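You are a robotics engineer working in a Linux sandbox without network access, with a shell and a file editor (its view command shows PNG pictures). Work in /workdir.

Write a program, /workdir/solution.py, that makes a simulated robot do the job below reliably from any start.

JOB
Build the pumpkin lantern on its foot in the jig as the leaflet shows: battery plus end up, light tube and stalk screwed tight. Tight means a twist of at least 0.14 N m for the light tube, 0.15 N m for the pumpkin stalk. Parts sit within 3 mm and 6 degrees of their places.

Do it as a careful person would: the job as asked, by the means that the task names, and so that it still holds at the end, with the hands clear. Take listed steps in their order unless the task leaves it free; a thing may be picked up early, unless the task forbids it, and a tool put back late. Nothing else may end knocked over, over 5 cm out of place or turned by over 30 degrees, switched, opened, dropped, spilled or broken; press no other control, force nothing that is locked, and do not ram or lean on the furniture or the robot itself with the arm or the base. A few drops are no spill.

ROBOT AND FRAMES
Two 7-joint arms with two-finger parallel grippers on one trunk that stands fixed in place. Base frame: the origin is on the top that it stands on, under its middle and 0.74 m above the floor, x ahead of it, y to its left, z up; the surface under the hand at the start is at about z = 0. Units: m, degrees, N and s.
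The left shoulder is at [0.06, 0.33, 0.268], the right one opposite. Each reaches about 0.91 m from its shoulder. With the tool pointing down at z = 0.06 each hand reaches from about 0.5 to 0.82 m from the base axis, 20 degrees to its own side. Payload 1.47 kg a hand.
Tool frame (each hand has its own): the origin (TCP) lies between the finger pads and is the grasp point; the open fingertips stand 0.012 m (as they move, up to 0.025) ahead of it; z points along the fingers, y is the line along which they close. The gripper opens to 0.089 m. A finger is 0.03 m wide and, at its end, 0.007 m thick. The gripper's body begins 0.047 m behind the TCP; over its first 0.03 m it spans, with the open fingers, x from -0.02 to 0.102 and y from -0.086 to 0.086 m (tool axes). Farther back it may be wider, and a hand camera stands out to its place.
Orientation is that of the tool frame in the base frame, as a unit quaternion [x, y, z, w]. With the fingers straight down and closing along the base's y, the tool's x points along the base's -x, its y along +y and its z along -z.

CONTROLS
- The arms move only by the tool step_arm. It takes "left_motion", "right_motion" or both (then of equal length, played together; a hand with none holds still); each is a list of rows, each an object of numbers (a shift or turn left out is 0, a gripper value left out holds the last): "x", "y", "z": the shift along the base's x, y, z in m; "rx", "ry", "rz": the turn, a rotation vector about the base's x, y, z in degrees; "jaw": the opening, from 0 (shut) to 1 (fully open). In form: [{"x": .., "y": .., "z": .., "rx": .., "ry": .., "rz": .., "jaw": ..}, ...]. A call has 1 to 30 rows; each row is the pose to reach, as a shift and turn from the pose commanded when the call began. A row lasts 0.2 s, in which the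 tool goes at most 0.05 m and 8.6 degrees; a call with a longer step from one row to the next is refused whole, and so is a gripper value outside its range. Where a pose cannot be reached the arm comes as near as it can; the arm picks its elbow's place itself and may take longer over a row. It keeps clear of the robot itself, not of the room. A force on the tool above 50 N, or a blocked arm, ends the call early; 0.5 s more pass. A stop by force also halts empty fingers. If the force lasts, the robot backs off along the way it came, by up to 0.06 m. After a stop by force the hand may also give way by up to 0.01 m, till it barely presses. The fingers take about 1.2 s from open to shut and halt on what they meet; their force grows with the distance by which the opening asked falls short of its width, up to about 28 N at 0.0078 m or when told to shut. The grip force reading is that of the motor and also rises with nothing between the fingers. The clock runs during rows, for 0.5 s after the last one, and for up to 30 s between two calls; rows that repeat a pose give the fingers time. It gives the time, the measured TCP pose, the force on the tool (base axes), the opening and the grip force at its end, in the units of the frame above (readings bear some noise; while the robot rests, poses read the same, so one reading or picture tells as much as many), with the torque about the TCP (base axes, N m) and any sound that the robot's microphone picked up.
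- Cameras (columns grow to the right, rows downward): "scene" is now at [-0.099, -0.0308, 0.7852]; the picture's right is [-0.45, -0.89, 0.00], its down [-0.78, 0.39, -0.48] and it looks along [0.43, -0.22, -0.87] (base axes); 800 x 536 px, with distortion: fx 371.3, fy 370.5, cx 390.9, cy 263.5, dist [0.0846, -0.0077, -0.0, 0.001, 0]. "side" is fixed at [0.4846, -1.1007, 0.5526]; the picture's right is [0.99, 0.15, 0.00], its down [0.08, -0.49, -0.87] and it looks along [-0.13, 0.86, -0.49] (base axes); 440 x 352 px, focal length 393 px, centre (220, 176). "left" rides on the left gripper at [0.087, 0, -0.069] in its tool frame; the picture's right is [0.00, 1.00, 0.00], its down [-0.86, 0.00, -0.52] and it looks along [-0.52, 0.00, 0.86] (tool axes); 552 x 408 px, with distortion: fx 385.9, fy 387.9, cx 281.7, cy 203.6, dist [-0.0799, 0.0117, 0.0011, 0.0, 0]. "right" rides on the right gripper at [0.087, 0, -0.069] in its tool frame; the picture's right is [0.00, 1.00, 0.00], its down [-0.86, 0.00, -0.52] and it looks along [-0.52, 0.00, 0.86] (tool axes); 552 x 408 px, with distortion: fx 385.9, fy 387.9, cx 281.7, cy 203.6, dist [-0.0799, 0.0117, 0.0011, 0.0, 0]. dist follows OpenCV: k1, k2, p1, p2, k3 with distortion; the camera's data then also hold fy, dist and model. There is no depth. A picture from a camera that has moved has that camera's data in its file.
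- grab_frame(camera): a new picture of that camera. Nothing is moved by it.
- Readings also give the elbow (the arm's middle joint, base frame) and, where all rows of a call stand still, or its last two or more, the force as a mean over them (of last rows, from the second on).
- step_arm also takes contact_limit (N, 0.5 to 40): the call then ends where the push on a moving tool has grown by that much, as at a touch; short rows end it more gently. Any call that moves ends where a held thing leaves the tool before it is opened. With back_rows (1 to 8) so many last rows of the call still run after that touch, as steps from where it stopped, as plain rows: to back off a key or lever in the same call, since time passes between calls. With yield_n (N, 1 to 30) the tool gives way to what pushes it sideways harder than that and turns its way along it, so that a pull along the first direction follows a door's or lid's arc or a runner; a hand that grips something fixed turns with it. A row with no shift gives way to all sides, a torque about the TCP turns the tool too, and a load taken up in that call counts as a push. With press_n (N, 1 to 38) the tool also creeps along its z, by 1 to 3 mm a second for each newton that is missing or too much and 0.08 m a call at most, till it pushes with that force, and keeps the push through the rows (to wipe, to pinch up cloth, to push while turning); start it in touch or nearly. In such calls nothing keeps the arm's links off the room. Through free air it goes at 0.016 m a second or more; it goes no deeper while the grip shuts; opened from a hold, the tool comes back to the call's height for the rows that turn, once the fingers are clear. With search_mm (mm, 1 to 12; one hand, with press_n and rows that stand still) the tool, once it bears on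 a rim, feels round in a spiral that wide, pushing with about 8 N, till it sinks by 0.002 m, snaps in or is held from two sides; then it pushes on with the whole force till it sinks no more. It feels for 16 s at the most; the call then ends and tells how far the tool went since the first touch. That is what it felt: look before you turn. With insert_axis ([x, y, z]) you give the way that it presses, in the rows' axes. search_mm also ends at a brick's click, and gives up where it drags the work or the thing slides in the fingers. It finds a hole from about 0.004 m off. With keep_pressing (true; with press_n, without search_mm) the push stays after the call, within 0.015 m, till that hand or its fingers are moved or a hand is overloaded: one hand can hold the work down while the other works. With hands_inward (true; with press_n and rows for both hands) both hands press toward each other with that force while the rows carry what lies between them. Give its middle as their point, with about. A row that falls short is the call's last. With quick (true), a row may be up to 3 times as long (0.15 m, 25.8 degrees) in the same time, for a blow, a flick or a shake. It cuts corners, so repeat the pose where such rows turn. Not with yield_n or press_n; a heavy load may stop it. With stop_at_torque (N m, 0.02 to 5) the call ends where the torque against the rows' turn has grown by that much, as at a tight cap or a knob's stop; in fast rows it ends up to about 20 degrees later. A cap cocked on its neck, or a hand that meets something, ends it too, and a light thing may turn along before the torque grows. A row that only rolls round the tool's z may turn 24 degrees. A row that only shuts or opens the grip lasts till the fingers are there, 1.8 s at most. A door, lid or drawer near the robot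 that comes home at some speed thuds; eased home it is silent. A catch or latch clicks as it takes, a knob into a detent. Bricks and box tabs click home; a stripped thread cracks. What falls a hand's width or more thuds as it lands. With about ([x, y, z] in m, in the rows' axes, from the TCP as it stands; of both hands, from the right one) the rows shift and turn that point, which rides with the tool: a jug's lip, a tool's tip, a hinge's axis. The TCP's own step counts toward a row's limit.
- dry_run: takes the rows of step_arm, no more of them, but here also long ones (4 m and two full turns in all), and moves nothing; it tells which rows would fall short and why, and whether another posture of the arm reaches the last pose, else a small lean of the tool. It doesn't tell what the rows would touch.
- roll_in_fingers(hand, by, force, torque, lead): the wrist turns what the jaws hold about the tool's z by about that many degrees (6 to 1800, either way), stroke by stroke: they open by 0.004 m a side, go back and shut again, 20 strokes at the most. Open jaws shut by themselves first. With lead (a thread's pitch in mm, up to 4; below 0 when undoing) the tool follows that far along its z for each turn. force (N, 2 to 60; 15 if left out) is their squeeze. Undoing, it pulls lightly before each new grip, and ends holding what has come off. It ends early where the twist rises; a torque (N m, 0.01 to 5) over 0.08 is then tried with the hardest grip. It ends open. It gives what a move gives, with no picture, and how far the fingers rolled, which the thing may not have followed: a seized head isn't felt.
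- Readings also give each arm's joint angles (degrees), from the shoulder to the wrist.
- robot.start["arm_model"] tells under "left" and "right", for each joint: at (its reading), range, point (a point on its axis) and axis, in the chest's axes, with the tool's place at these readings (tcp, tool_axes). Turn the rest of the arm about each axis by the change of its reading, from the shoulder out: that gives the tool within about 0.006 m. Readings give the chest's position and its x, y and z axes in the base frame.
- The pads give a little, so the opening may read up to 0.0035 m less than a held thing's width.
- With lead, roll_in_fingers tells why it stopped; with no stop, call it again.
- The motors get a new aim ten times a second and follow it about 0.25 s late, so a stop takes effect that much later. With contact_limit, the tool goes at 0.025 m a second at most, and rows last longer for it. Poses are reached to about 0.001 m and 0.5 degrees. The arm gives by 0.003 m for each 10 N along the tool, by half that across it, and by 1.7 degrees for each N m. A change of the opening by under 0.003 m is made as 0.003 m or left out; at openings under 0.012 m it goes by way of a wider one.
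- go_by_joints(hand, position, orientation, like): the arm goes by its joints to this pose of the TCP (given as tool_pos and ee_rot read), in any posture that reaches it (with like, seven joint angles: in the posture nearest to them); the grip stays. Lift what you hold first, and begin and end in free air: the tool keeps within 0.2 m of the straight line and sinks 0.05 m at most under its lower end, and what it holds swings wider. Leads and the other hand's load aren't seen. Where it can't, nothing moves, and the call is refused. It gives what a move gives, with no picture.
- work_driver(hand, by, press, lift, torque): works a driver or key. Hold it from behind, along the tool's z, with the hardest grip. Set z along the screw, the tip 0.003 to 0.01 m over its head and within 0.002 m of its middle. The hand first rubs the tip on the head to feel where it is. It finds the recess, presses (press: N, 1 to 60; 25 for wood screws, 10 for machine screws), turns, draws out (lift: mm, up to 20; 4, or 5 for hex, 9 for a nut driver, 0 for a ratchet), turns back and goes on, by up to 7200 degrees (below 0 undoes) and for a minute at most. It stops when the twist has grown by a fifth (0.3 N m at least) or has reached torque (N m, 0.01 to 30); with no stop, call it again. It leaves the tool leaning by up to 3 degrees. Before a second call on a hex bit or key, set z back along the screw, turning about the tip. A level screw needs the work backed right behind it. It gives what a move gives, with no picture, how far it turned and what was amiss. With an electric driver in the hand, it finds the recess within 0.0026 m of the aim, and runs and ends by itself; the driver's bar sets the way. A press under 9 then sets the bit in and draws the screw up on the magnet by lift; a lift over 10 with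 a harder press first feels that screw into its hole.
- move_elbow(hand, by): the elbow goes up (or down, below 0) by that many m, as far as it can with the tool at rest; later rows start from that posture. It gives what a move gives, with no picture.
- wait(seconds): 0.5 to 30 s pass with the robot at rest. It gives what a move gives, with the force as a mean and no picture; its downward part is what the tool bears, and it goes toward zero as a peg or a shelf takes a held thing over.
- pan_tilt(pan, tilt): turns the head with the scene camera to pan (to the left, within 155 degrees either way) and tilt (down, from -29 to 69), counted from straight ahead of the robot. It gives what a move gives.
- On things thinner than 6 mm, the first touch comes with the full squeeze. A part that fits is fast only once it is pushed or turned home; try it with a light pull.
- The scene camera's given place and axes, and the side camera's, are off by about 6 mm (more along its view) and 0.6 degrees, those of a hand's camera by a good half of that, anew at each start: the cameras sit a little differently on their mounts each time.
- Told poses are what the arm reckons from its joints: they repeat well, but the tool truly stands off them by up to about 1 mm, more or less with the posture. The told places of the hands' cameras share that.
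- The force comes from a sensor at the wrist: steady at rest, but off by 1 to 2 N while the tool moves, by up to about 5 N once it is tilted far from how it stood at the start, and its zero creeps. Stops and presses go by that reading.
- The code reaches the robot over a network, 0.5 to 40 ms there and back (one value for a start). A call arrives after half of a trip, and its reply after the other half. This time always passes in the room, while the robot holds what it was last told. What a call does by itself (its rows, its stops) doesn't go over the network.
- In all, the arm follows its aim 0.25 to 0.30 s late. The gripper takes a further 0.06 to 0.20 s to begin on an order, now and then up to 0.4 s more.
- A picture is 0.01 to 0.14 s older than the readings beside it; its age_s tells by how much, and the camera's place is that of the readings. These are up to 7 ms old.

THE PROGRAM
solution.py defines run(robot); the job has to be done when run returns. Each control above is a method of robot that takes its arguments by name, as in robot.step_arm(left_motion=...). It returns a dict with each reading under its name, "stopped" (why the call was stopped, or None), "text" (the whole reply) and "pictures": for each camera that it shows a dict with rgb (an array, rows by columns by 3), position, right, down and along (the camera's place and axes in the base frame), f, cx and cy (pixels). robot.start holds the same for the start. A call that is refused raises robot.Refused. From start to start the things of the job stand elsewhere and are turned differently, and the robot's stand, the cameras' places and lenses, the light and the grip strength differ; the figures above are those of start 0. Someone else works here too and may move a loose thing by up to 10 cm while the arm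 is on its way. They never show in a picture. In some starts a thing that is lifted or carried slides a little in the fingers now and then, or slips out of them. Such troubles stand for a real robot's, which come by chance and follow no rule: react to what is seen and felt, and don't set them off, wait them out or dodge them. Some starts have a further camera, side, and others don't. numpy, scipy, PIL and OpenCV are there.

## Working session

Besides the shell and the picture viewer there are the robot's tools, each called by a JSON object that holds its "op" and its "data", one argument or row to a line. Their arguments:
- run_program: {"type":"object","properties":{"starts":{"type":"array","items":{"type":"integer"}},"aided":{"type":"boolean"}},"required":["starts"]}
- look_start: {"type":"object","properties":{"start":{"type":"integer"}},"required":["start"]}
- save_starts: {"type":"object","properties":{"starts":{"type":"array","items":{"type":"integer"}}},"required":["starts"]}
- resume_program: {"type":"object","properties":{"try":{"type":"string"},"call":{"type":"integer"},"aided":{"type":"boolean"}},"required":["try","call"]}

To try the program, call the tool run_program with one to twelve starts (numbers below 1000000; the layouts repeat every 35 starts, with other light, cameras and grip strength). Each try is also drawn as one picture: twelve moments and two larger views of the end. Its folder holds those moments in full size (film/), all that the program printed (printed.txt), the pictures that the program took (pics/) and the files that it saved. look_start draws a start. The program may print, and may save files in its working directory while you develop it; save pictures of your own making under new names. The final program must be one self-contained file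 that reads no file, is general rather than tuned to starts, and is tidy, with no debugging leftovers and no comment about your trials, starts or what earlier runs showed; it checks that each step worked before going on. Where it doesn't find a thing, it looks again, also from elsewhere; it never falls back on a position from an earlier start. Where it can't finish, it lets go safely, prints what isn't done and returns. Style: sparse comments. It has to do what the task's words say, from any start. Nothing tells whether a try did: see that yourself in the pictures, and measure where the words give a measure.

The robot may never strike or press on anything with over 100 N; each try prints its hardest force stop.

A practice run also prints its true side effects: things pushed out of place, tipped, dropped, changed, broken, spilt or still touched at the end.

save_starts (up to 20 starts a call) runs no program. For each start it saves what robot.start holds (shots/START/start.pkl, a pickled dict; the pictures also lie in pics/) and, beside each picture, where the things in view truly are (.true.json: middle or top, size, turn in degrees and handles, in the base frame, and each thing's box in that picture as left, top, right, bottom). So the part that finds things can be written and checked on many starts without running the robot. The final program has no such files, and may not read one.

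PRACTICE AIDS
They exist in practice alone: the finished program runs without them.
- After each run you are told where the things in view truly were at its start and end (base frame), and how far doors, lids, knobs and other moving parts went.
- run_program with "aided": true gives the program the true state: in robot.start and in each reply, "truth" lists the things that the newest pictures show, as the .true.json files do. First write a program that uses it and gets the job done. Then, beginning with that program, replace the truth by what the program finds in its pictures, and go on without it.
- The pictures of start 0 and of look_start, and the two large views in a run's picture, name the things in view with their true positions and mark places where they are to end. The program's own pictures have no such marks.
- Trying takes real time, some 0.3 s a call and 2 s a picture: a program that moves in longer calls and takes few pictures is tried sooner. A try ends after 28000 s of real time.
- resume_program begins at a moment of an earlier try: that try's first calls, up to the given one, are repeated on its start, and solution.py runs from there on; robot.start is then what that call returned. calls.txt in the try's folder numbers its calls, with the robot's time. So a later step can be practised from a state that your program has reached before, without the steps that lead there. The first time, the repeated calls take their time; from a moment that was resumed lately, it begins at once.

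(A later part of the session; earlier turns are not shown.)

```bash
cd /workdir; cut -c1-200 runs/033_start33/log.txt; cut -c1-140 runs/033_start33/moves.txt; for s in 7 12 9 14 26; do echo == $s; grep "tighten\|yaws\|PRESS\|sound\|proud" runs/033_start$s/log.txt | sed "s/'//g" | awk '/tighten/{printf "%.2f ",$3; next}{print substr($0,1,100)}' | tail -7; done
```

```text
[19] fingers 0.040916124698789316 1.0
[19] cal right 5 0.97 [ 0.36  2.45 -6.01] [-0.22  0.34  0.03] [305.57 190.33  -0.17] 44.913131297280046
[24] stopped go_by_joints stopped (right hand): the force on the tool passed its limit at 69 N (the readings are from after the stop); the commanded pose is now the measured one
[24] TROUBLE prepare the right arm stopped on its way: stopped (right hand): the force on the tool passed its limit at 69 N (the readings are from after the stop); the commanded pose is now the measur
[24] TROUBLE prepare 'scene' | settle:1227 < prepare:2117
[24] TROUBLE prepare 'scene' | settle:1227 < prepare:2117
[24] cpu 4.463646847 wall 8756.266198158264 23.16838574409485 MB 179
[24] TROUBLE run None | 
2.0 go_by_joints left [-31, -22, 0, 128, 0, 74, 152] [32, 12, 10, 97, -2, 70, -137] [-30, -22, 0, 128, 0, 74, 153]
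3.5 go_by_joints right [-31, -22, 1, 128, 0, 74, 152] [68, 14, -2, 101, 4, 70, -150] [66, 14, 0, 101, 4, 70, -150]
6.2 go_by_joints right [-31, -22, 1, 128, 0, 74, 152] [71, -6, 1, 137, -10, 37, -146] [71, -6, 0, 137, -10, 37, -146]
9.7 go_by_joints right [-31, -22, 1, 128, 0, 74, 152] [70, 22, -1, 80, 1, 78, -66] [69, 22, 0, 79, 1, 78, -66]
10.9 go_by_joints right [-31, -22, 1, 128, 0, 74, 152] [69, 25, 0, 94, 1, 60, -66] [69, 25, 0, 94, 1, 60, -66]
14.1 go_by_joints right [-31, -22, 1, 128, 0, 74, 152] [65, 18, 0, 107, 0, 44, 0] [65, 18, 0, 107, 0, 44, 0]
17.7 go_by_joints right [-31, -22, 1, 128, 0, 74, 152] [62, 22, -2, 98, 0, 59, 85] [60, 23, 0, 98, -1, 59, 86]
22.2 go_by_joints right [-31, -22, 1, 128, 0, 74, 152] [18, -18, 33, 114, 11, 74, 125] [18, -18, 33, 114, 11, 74, 125]
23.9 go_by_joints right [-31, -22, 1, 128, 0, 74, 152] [11, -23, 7, 129, -2, 73, 89] [10, -22, 0, 128, 0, 74, 85]
== 7
[109] yaws [( leaf, 68.0), ( tube, -163.0), ( foot, -135.0)] -135.0
0.01 0.02 0.08 0.24 0.22 0.54 [317] proud -0.19242404023006587 True
[686] yaws [( leaf, 68.0), ( tube, 12.0), ( foot, -137.0)] -137.4
[718] yaws [( leaf, 68.0), ( tube, 12.0), ( foot, -137.0)] -137.1
[778] yaws [( leaf, -136.0), ( tube, 15.0), ( foot, -134.0)] -137.1
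0.08 0.18 0.24 [990] proud -0.3417451555296769 True
[996] yaws [( leaf, -142.0), ( tube, 12.0), ( foot, -137.0)] -137.4
== 12
0.02 0.01 0.14 0.50 [236] proud -0.12734116555909725 True
[596] yaws [( leaf, 92.0), ( tube, -13.0), ( foot, -136.0)] -137.1
[602] yaws [( leaf, 92.0), ( tube, -13.0), ( foot, -136.0)] -137.1
[633] yaws [( leaf, 92.0), ( tube, -13.0), ( foot, -136.0)] -137.1
[667] yaws [( leaf, -135.0), ( tube, -13.0), ( foot, -136.0)] -136.9
0.10 0.16 0.20 0.19 0.19 0.25 [894] proud -0.3764338857056293 True
[900] yaws [( leaf, -144.0), ( tube, -13.0), ( foot, -137.0)] -136.9
== 9
[113] yaws [( leaf, -179.0), ( tube, -97.0), ( foot, -90.0)] -90.3
0.02 0.20 0.48 [277] proud -0.13150251731630647 True
[657] yaws [( leaf, -179.0), ( tube, -2.0), ( foot, -92.0)] -92.2
[725] yaws [( leaf, -179.0), ( tube, -2.0), ( foot, -92.0)] -92.1
[769] yaws [( leaf, -88.0), ( tube, -2.0), ( foot, -92.0)] -92.2
0.04 0.05 0.29 [994] proud -0.7953520267867387 True
[999] yaws [( leaf, -90.0), ( tube, -2.0), ( foot, -92.0)] -92.1
== 14
[98] yaws [( leaf, 47.0), ( tube, -20.0), ( foot, -45.0)] -44.8
0.04 0.05 0.46 [252] proud 0.4613211451720556 True
[607] yaws [( leaf, 47.0), ( tube, 163.0), ( foot, -47.0)] -47.0
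[643] yaws [( leaf, 47.0), ( tube, 163.0), ( foot, -47.0)] -46.8
[675] yaws [( leaf, -43.0), ( tube, 163.0), ( foot, -47.0)] -46.8
0.04 0.05 0.21 0.20 0.21 0.23 [881] proud -0.33118453089375777 True
[886] yaws [( leaf, -48.0), ( tube, 163.0), ( foot, -47.0)] -46.8
== 26
0.00 0.00 0.21 0.47 [286] proud -0.08565158294657205 True
[675] yaws [( leaf, 118.0), ( tube, -106.0), ( foot, -92.0)] -92.0
[681] yaws [( leaf, 118.0), ( tube, -106.0), ( foot, -92.0)] -92.0
[712] yaws [( leaf, 118.0), ( tube, -106.0), ( foot, -92.0)] -92.0
[753] yaws [( leaf, -89.0), ( tube, -106.0), ( foot, -92.0)] -92.0
0.08 0.22 0.36 [939] proud -0.583999629666182 True
[944] yaws [( leaf, -95.0), ( tube, -106.0), ( foot, -92.0)] -92.0
```

View /workdir/runs/033_start33/film.png

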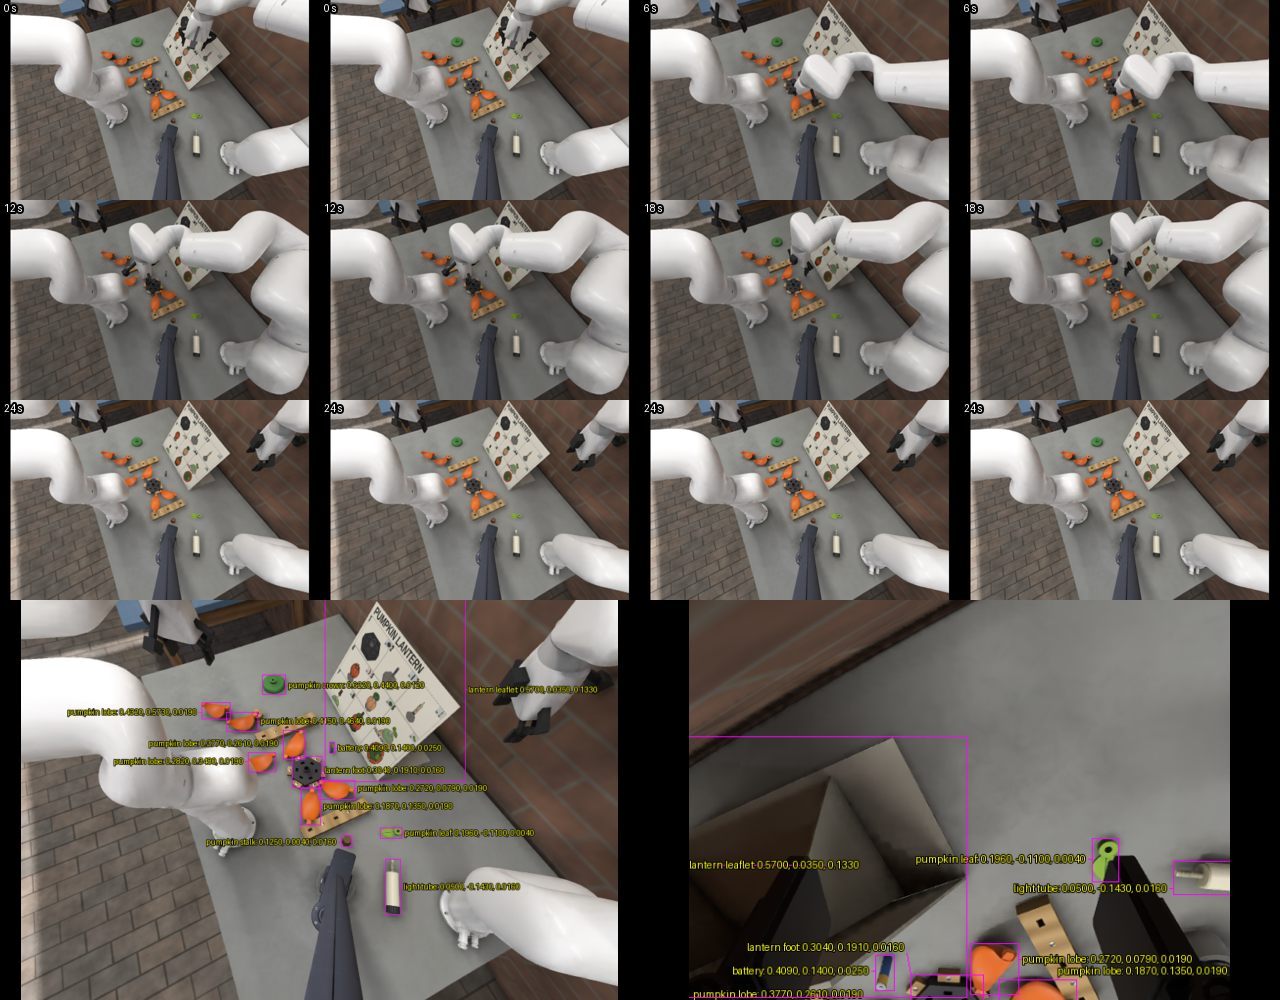

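```bash
cd /workdir/dev; wc -l *.py; cat g_scene.py
```

```text
   131 a_geom.py
   272 b_arm.py
    16 build.py
   122 c_fit.py
   222 d_see.py
     9 data.py
    53 dbg_tail.py
     9 devkit.py
    32 drive.py
   247 e_parts.py
     9 ed.py
    20 ex.py
   187 f_rig.py
    50 fit_fingers.py
    58 fit_lobe.py
    61 fit_parts.py
    44 fit_rest.py
   244 g_scene.py
   477 h_hands.py
   255 i_job.py
     5 last.py
    11 mont.py
    41 off.py
    14 t_cal.py
    32 t_col.py
    19 t_det.py
    18 t_dim.py
    19 t_fp.py
    13 t_ik.py
    17 t_kin.py
    19 t_lf.py
    19 t_ov.py
    27 t_ov2.py
    15 t_plan.py
    12 t_scene.py
     6 truth.py
    15 v_dist.py
    17 v_log.py
    14 v_miss.py
    10 v_parts.py
    14 v_post.py
    11 v_tmp.py
    13 v_tmp2.py
    46 world.py
  2945 total
from f_rig import *
#<<<


# ---------------------------------------------------------------- knowing the table

class Scene(Rig):
    """Finds the leaflet, the foot and the parts, and keeps track of them."""

    def __init__(self, robot):
        super().__init__(robot)
        self.leaflet, self.foot = None, {}
        self.cells = np.stack(np.meshgrid(np.arange(-0.1, 0.85, 0.004), np.arange(-0.7, 0.7, 0.004), [0.018]), -1)[:, :, 0]
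        self.votes = np.zeros(self.cells.shape[:2])

    def set_leaflet(self, pose):
        self.leaflet = flat(*pose)
        self.solids["leaflet"] = apply(self.leaflet, leaflet_points())
        # The wall behind it runs square to the foot, and nearly so to the leaflet.
        backs = [T[:3, 1] for T in self.foot.values()] or [turn(EZ, a) @ self.leaflet[:3, 1] for a in (-5, 5)]
        self.walls = [(EX, -0.3)] + [(-back, -back @ self.leaflet[:3, 3] - 0.085) for back in backs]

    def aside(self, hand, spot):
        """The joints, tool pose and opening with which this arm leaves most room for the other one's work at a spot."""
        arm, here = self.arms[hand], self.joints(hand)
        q = np.radians([[a, b, 0, c, 0, 180 - b - c, np.degrees(here[6])]
                        for a in range(-120, 11, 10) for b, c in ((-50, 145), (-38, 135), (-22, 128))])
        q = np.vstack([q, here])
        tools, top = arm.tool(q), [*spot[:2], 0.45]
        work = np.vstack([np.linspace([*spot[:2], 0.05], top, 9), np.linspace(top, self.arms[OTHER[hand]].shoulder + 0.25 * EZ, 9)])
        body = np.hstack([arm.spheres(arm.links(q))[:, arm.link >= 2], tools[:, None, :3, 3] + np.outer([0, 0.05, 0.1], EZ)])
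        room = cKDTree(work).query(body)[0]
        cost = np.exp(-room / 0.09).sum(1) + 15 * np.maximum(0.25 - room.min(1), 0) + 0.15 * np.abs(q - here).max(1)
        cost += 9 * (self.space(hand, other=self.folded(OTHER[hand])).slack(q) < 0) + 9 * (abs(tools[:, 1, 3]) > 0.62)
        cost[-1] += 9 if tools[-1, 2, 3] < 0.24 else -0.15
        return q[cost.argmin()], tools[cost.argmin()], self.width(hand)

    def folded(self, hand):
        q = np.radians([-30.0, -38, 0, 135, 0, 83, 0])
        return q, self.arms[hand].tool(q)[0], OPEN

    def make_room(self, hand, spot):
        """Takes the other arm out of the way of this hand's work at a spot."""
        other = OTHER[hand]
        q, tool, _ = self.aside(other, spot)
        if np.abs(q - self.joints(other)).max() > 0.02:
            self.travel(other, tool, q)

    def view(self, hand, target, choices):
        """A picture from the best (distance, azimuth, slant, cost) that can be reached, or None."""
        goals = [self.view_pose(hand, target, *c[:3]) for c in choices]
        if self.go(hand, goals, [c[3] for c in choices]) is None:
            return None
        return self.picture(hand)

    def settle(self):
        """Finds the leaflet and the foot, and sets each hand's camera right on the foot."""
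        pic = self.develop(self.state["pictures"]["scene"], "scene")
        pose, contrast = find_leaflet(pic)
        for pan, tilt in ((0, 45), (35, 50), (-35, 50)):
            if contrast < 0.05:
                self.call("pan_tilt", pan=pan, tilt=tilt)
                pic = self.picture("scene")
                pose, contrast = find_leaflet(pic)
        if contrast < 0.04:
            raise Trouble("the leaflet was not found")
        self.set_leaflet(pose)
        spot = apply(self.leaflet, (0, -0.3, 0))
        foot, score = find_foot(pic, spot, 0.16)
        spot = foot[:3, 3] if score > 0.15 else spot
        for hand in self.by_distance(spot):
            self.make_room(hand, spot)
            spot = self.calibrate(hand, spot)
        ahead = bearing(self.leaflet[:3, 1])
        pic = self.view(hand, apply(self.leaflet, (0, -0.03, 0.11)),
                        [(d, ahead + a, s, abs(a) / 30 + abs(s - 50) / 20) for d in (0.42, 0.48)
                         for a in (-30, -15, 0, 15, 30) for s in (35, 50, 60)])
        better, contrast = find_leaflet(pic, pose) if pic else (None, 0)
        self.set_leaflet(better if contrast > 0.04 else pose)

    def by_distance(self, spot):
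        return sorted(HANDS, key=lambda h: np.linalg.norm(self.tool(h)[:2, 3] - spot[:2]))

    def foot_views(self, hand, spot, ways):
        """Pictures of the foot from about these (azimuth off the arm's line, slant)."""
        out = bearing(spot - self.arms[hand].shoulder)
        pics = [self.view(hand, spot, [(d, out + azimuth + a, slant + s, abs(a) / 20 - s / 10 + 10 * d)
                                       for d in (0.23, 0.27, 0.31, 0.35) for a in (-40, -20, 0, 20, 40) for s in (0, -12)])
                for azimuth, slant in ways]
        return [pic for pic in pics if pic]

    def calibrate(self, hand, spot):
        out = bearing(spot - self.arms[hand].shoulder)
        for distance in (0.24, 0.32, 0.42):
            pic = self.view(hand, spot, [(distance, out + a, s, abs(a) / 90) for a in range(-90, 91, 30) for s in (10, 25)])
            foot, score = find_foot(pic, spot, distance / 2) if pic else (None, 0)
            if score > 0.15:
                break
        else:
            raise Trouble("the foot was not found")
        pics = [pic] + self.foot_views(hand, foot[:3, 3], ((0, 45), (-90, 30), (180, 20), (90, 30)))
        foot, mount, share = fit_foot(pics, foot, True)
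        log("cal", hand, len(pics), round(share, 2), mount[:3, 3] * 1000, np.degrees(rotvec(mount[:3, :3])), foot[:3, 3] * 1000, bearing(foot[:3, 0]))  # DBG
        if share < 0.4:
            raise Trouble("the foot could not be measured")
        foot = foot @ flat(0, 0, 60 * np.round(wrap(bearing(self.leaflet[:3, 0]) - bearing(foot[:3, 0])) / 60))
        self.foot[hand], self.mount[hand], self.lens = foot, mount, pic
        self.solids["foot"] = apply(foot, np.vstack([
            lathe([(20, r) for r in range(5, 66, 6)], 60).reshape(-1, 3), lathe([(10, 63), (32, 11)], 60).reshape(-1, 3)]))
        self.observe([pic])
        return foot[:3, 3]

    def remeasure_foot(self):
        """The foot has some play in the jig."""
        for hand in self.by_distance(self.foot["left"][:3, 3]):
            self.make_room(hand, self.foot[hand][:3, 3])
            pics = self.foot_views(hand, self.foot[hand][:3, 3], ((-90, 25), (90, 25)))
            for pic in pics:
                self.screen(pic)
            foot, _, share = fit_foot(pics, self.foot[hand]) if pics else (None, None, 0)
            if pics: log("foot", hand, len(pics), round(share, 2), (inv(self.foot[hand]) @ foot)[:3, 3] * 1000, bearing((inv(self.foot[hand]) @ foot)[:3, 0]))  # DBG
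            if share > 0.6:
                self.foot[hand] = foot

    def screen(self, pic, but=None):
        """Enters the leaflet, the assembled parts and those in the hands in a picture's depth, once."""
        if pic.cache.setdefault("screened", False):
            return
        pic.cache["screened"] = True
        block(pic, self.solids["leaflet"])
        poses = [(t, t.pose) for t in self.things if t.placed] + [(t, self.tool(h) @ t.pose) for h, t in self.held.items() if t]
        for thing, T in poses:
            if thing is not but:
                alike = but is not None and but.kind is thing.kind
                block(pic, pic.pose[None, :3, 3] if alike else apply(T, thing.kind.centre[None]), thing.kind.shape.mask(pic, T))

    def on_table(self, points):
        x, y, _ = apply(inv(self.leaflet), points).T
        return (abs(x) < 0.72) & (y > -0.76) & (y < 0.16)

    def observe(self, pics):
        """Brings the list of loose parts up to date with these pictures."""
        for pic in pics:
            self.screen(pic)
        taken = [np.zeros_like(pic.hidden) for pic in pics]

        def claim(thing):
            for pic, mask in zip(pics, taken):
                mask |= grown(thing.kind.shape.mask(pic, thing.pose), 7)

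        for thing in [t for t in self.things if not t.placed]:
            if agreement(thing.kind, pics, [thing.pose])[0][0] > 0.45:
                better = refit(thing.kind, pics, thing.pose)
                if better.quality < 0.86:
                    other = locate(thing.kind, pics, pics[0].project(thing.centre()), self.rng)
                    better = max(better, other, key=lambda t: t.quality)
                if better.quality > thing.kind.least and np.linalg.norm(better.centre() - thing.centre()) < 0.025:
                    if len(pics) > 1 or better.quality * better.shown > 0.9 * thing.quality * thing.shown:
                        thing.pose, thing.quality, thing.shown = better.pose, better.quality, better.shown
                elif agreement(thing.kind, pics, [thing.pose])[1][0] < 0.5 or len(pics) > 1 and thing.quality < 0.6:
                    close = np.linalg.norm(pics[0].pose[:3, 3] - thing.centre()) < 0.37
                    if close or thing.quality < 0.6:
                        self.things.remove(thing)
                        continue
                    thing.quality -= 0.2
            claim(thing)
        for kind in KINDS:
            if sum(t.kind is kind and t.placed for t in self.things) < kind.count:
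                for k, pic in enumerate(pics):
                    self.discover(kind, pics[k:] + pics[:k], taken[k], claim)
        self.things.sort(key=lambda t: -t.placed - t.quality * t.shown)
        self.things = [t for i, t in enumerate(self.things) if t.placed or not any(
            u.kind is t.kind and np.linalg.norm(u.centre() - t.centre()) < 0.02 for u in self.things[:i])]
        for pic, mask in zip(pics, taken):
            self.map_wood(pic, mask)

    def discover(self, kind, pics, taken, claim):
        pic = pics[0]
        name, depth = kind.mark
        patches = (colour(pic, name) > 0) & (pic.hidden == 0)
        for _ in range(10):
            free = closed(patches & (taken == 0), 3)
            _, labels, stats, _ = cv2.connectedComponentsWithStats(free)
            inner = cv2.distanceTransform(free, cv2.DIST_L2, 3)
            pixel = np.array(cv2.minMaxLoc(cv2.GaussianBlur(inner, (0, 0), 2))[3])
            spot = pic.on_plane([pixel], 0.015)
            scale = pic.focal[0] / np.linalg.norm(spot - pic.pose[:3, 3])
            if inner.max() < 2:
                return
            patch = labels == labels[pixel[1], pixel[0]]
            area = stats[labels[pixel[1], pixel[0]], cv2.CC_STAT_AREA] / (kind.radius * scale) ** 2
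            if self.on_table(spot)[0] and inner.max() > depth * scale and 0.08 < area < 7 * kind.count:
                thing = locate(kind, pics, pixel, self.rng)
                mask = kind.shape.mask(pic, thing.pose)
                halo = grown(mask, 17) > grown(mask, 7)
                spill = colour(pic, name)[halo & ((pic.hidden | taken) == 0)].sum() / max(halo.sum(), 1)
                if thing.quality > kind.least and thing.shown > (0.4 if kind is LOBE else 0.6) and (kind is LOBE or spill < 0.12):
                    self.things.append(thing)
                    claim(thing)
                    if taken[pixel[1], pixel[0]]:
                        continue
            y, x = np.ogrid[:pic.size[1], :pic.size[0]]
            patches &= ~(patch & ((np.hypot(x - pixel[0], y - pixel[1]) < 0.7 * kind.radius * scale) | (area > 7 * kind.count)))

    def map_wood(self, pic, taken):
        """Racks and holders: the places that look wooden from all sides."""
        px = pic.project(self.cells)
        clear = pic.inside(px, 2) & (sample(pic.hidden | taken, px) == 0)
        wood = cv2.morphologyEx(colour(pic, "wood"), cv2.MORPH_OPEN, np.ones((3, 3), np.uint8))
        wood = sample(closed(wood, 11), px) > 0
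        self.votes += clear * np.where(wood, 1, -2)
        tops = self.cells[self.votes > 0]
        self.solids["wood"] = np.vstack([tops, tops * [1, 1, 0.5]])

    def survey(self, found, rounds=2):
        """Looks over the table, each time where least was seen, until found() is true."""
        cells = apply(self.leaflet, [(x, y, 0.01) for x in np.arange(-0.6, 0.61, 0.04) for y in np.arange(-0.66, 0.05, 0.04)
                                     if abs(x) > 0.22 or y < -0.1])
        cells = cells[(cells[:, 0] > -0.1) & (np.linalg.norm(cells, axis=1) > 0.06)]
        targets = cells[spread(cells, 0.11)]
        for k in range(rounds):
            need = np.exp(-(np.linalg.norm(cells - self.foot["left"][:3, 3], axis=1) / 0.6) ** 4)
            for hand in sorted(HANDS, key=lambda h: abs(self.tool(h)[1, 3])):
                if found():
                    return True
                self.make_room(hand, 0.35 * EX)
                shoulder = self.arms[hand].shoulder
                goals = np.array([self.view_pose(hand, t, 0.42 - 0.04 * k, bearing(t - shoulder) + a, s)
                                  for t in targets if t[1] * shoulder[1] > -0.04 for a in range(0, 360, 60)
                                  for s in ((5, 22), (25, 40))[k % 2]])
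                local = [apply(inv(T @ self.camera[hand]), cells) for T in goals]
                shown = np.array([self.lens.inside(self.lens.lens(p) + [0, 25], 55) * np.minimum(1, 0.5 / abs(p[:, 2])) ** 2
                                  for p in local]) * np.where(cells[:, 1] * shoulder[1] > -0.02, 1, 0.25)
                for _ in range(6):
                    gain = shown @ need
                    best = [i for i in np.argsort(-gain)[:90] if gain[i] > 14]
                    chosen = self.go(hand, goals[best], -6 * np.log(gain[best])) if best and not found() else None
                    if chosen is None:
                        break
                    pic = self.picture(hand)
                    self.observe([pic])
                    px = pic.project(cells)
                    need *= 1 - pic.inside(px, 30) * np.where(sample(pic.hidden, px) > 0, 0.3, 0.95)
        return found()
```

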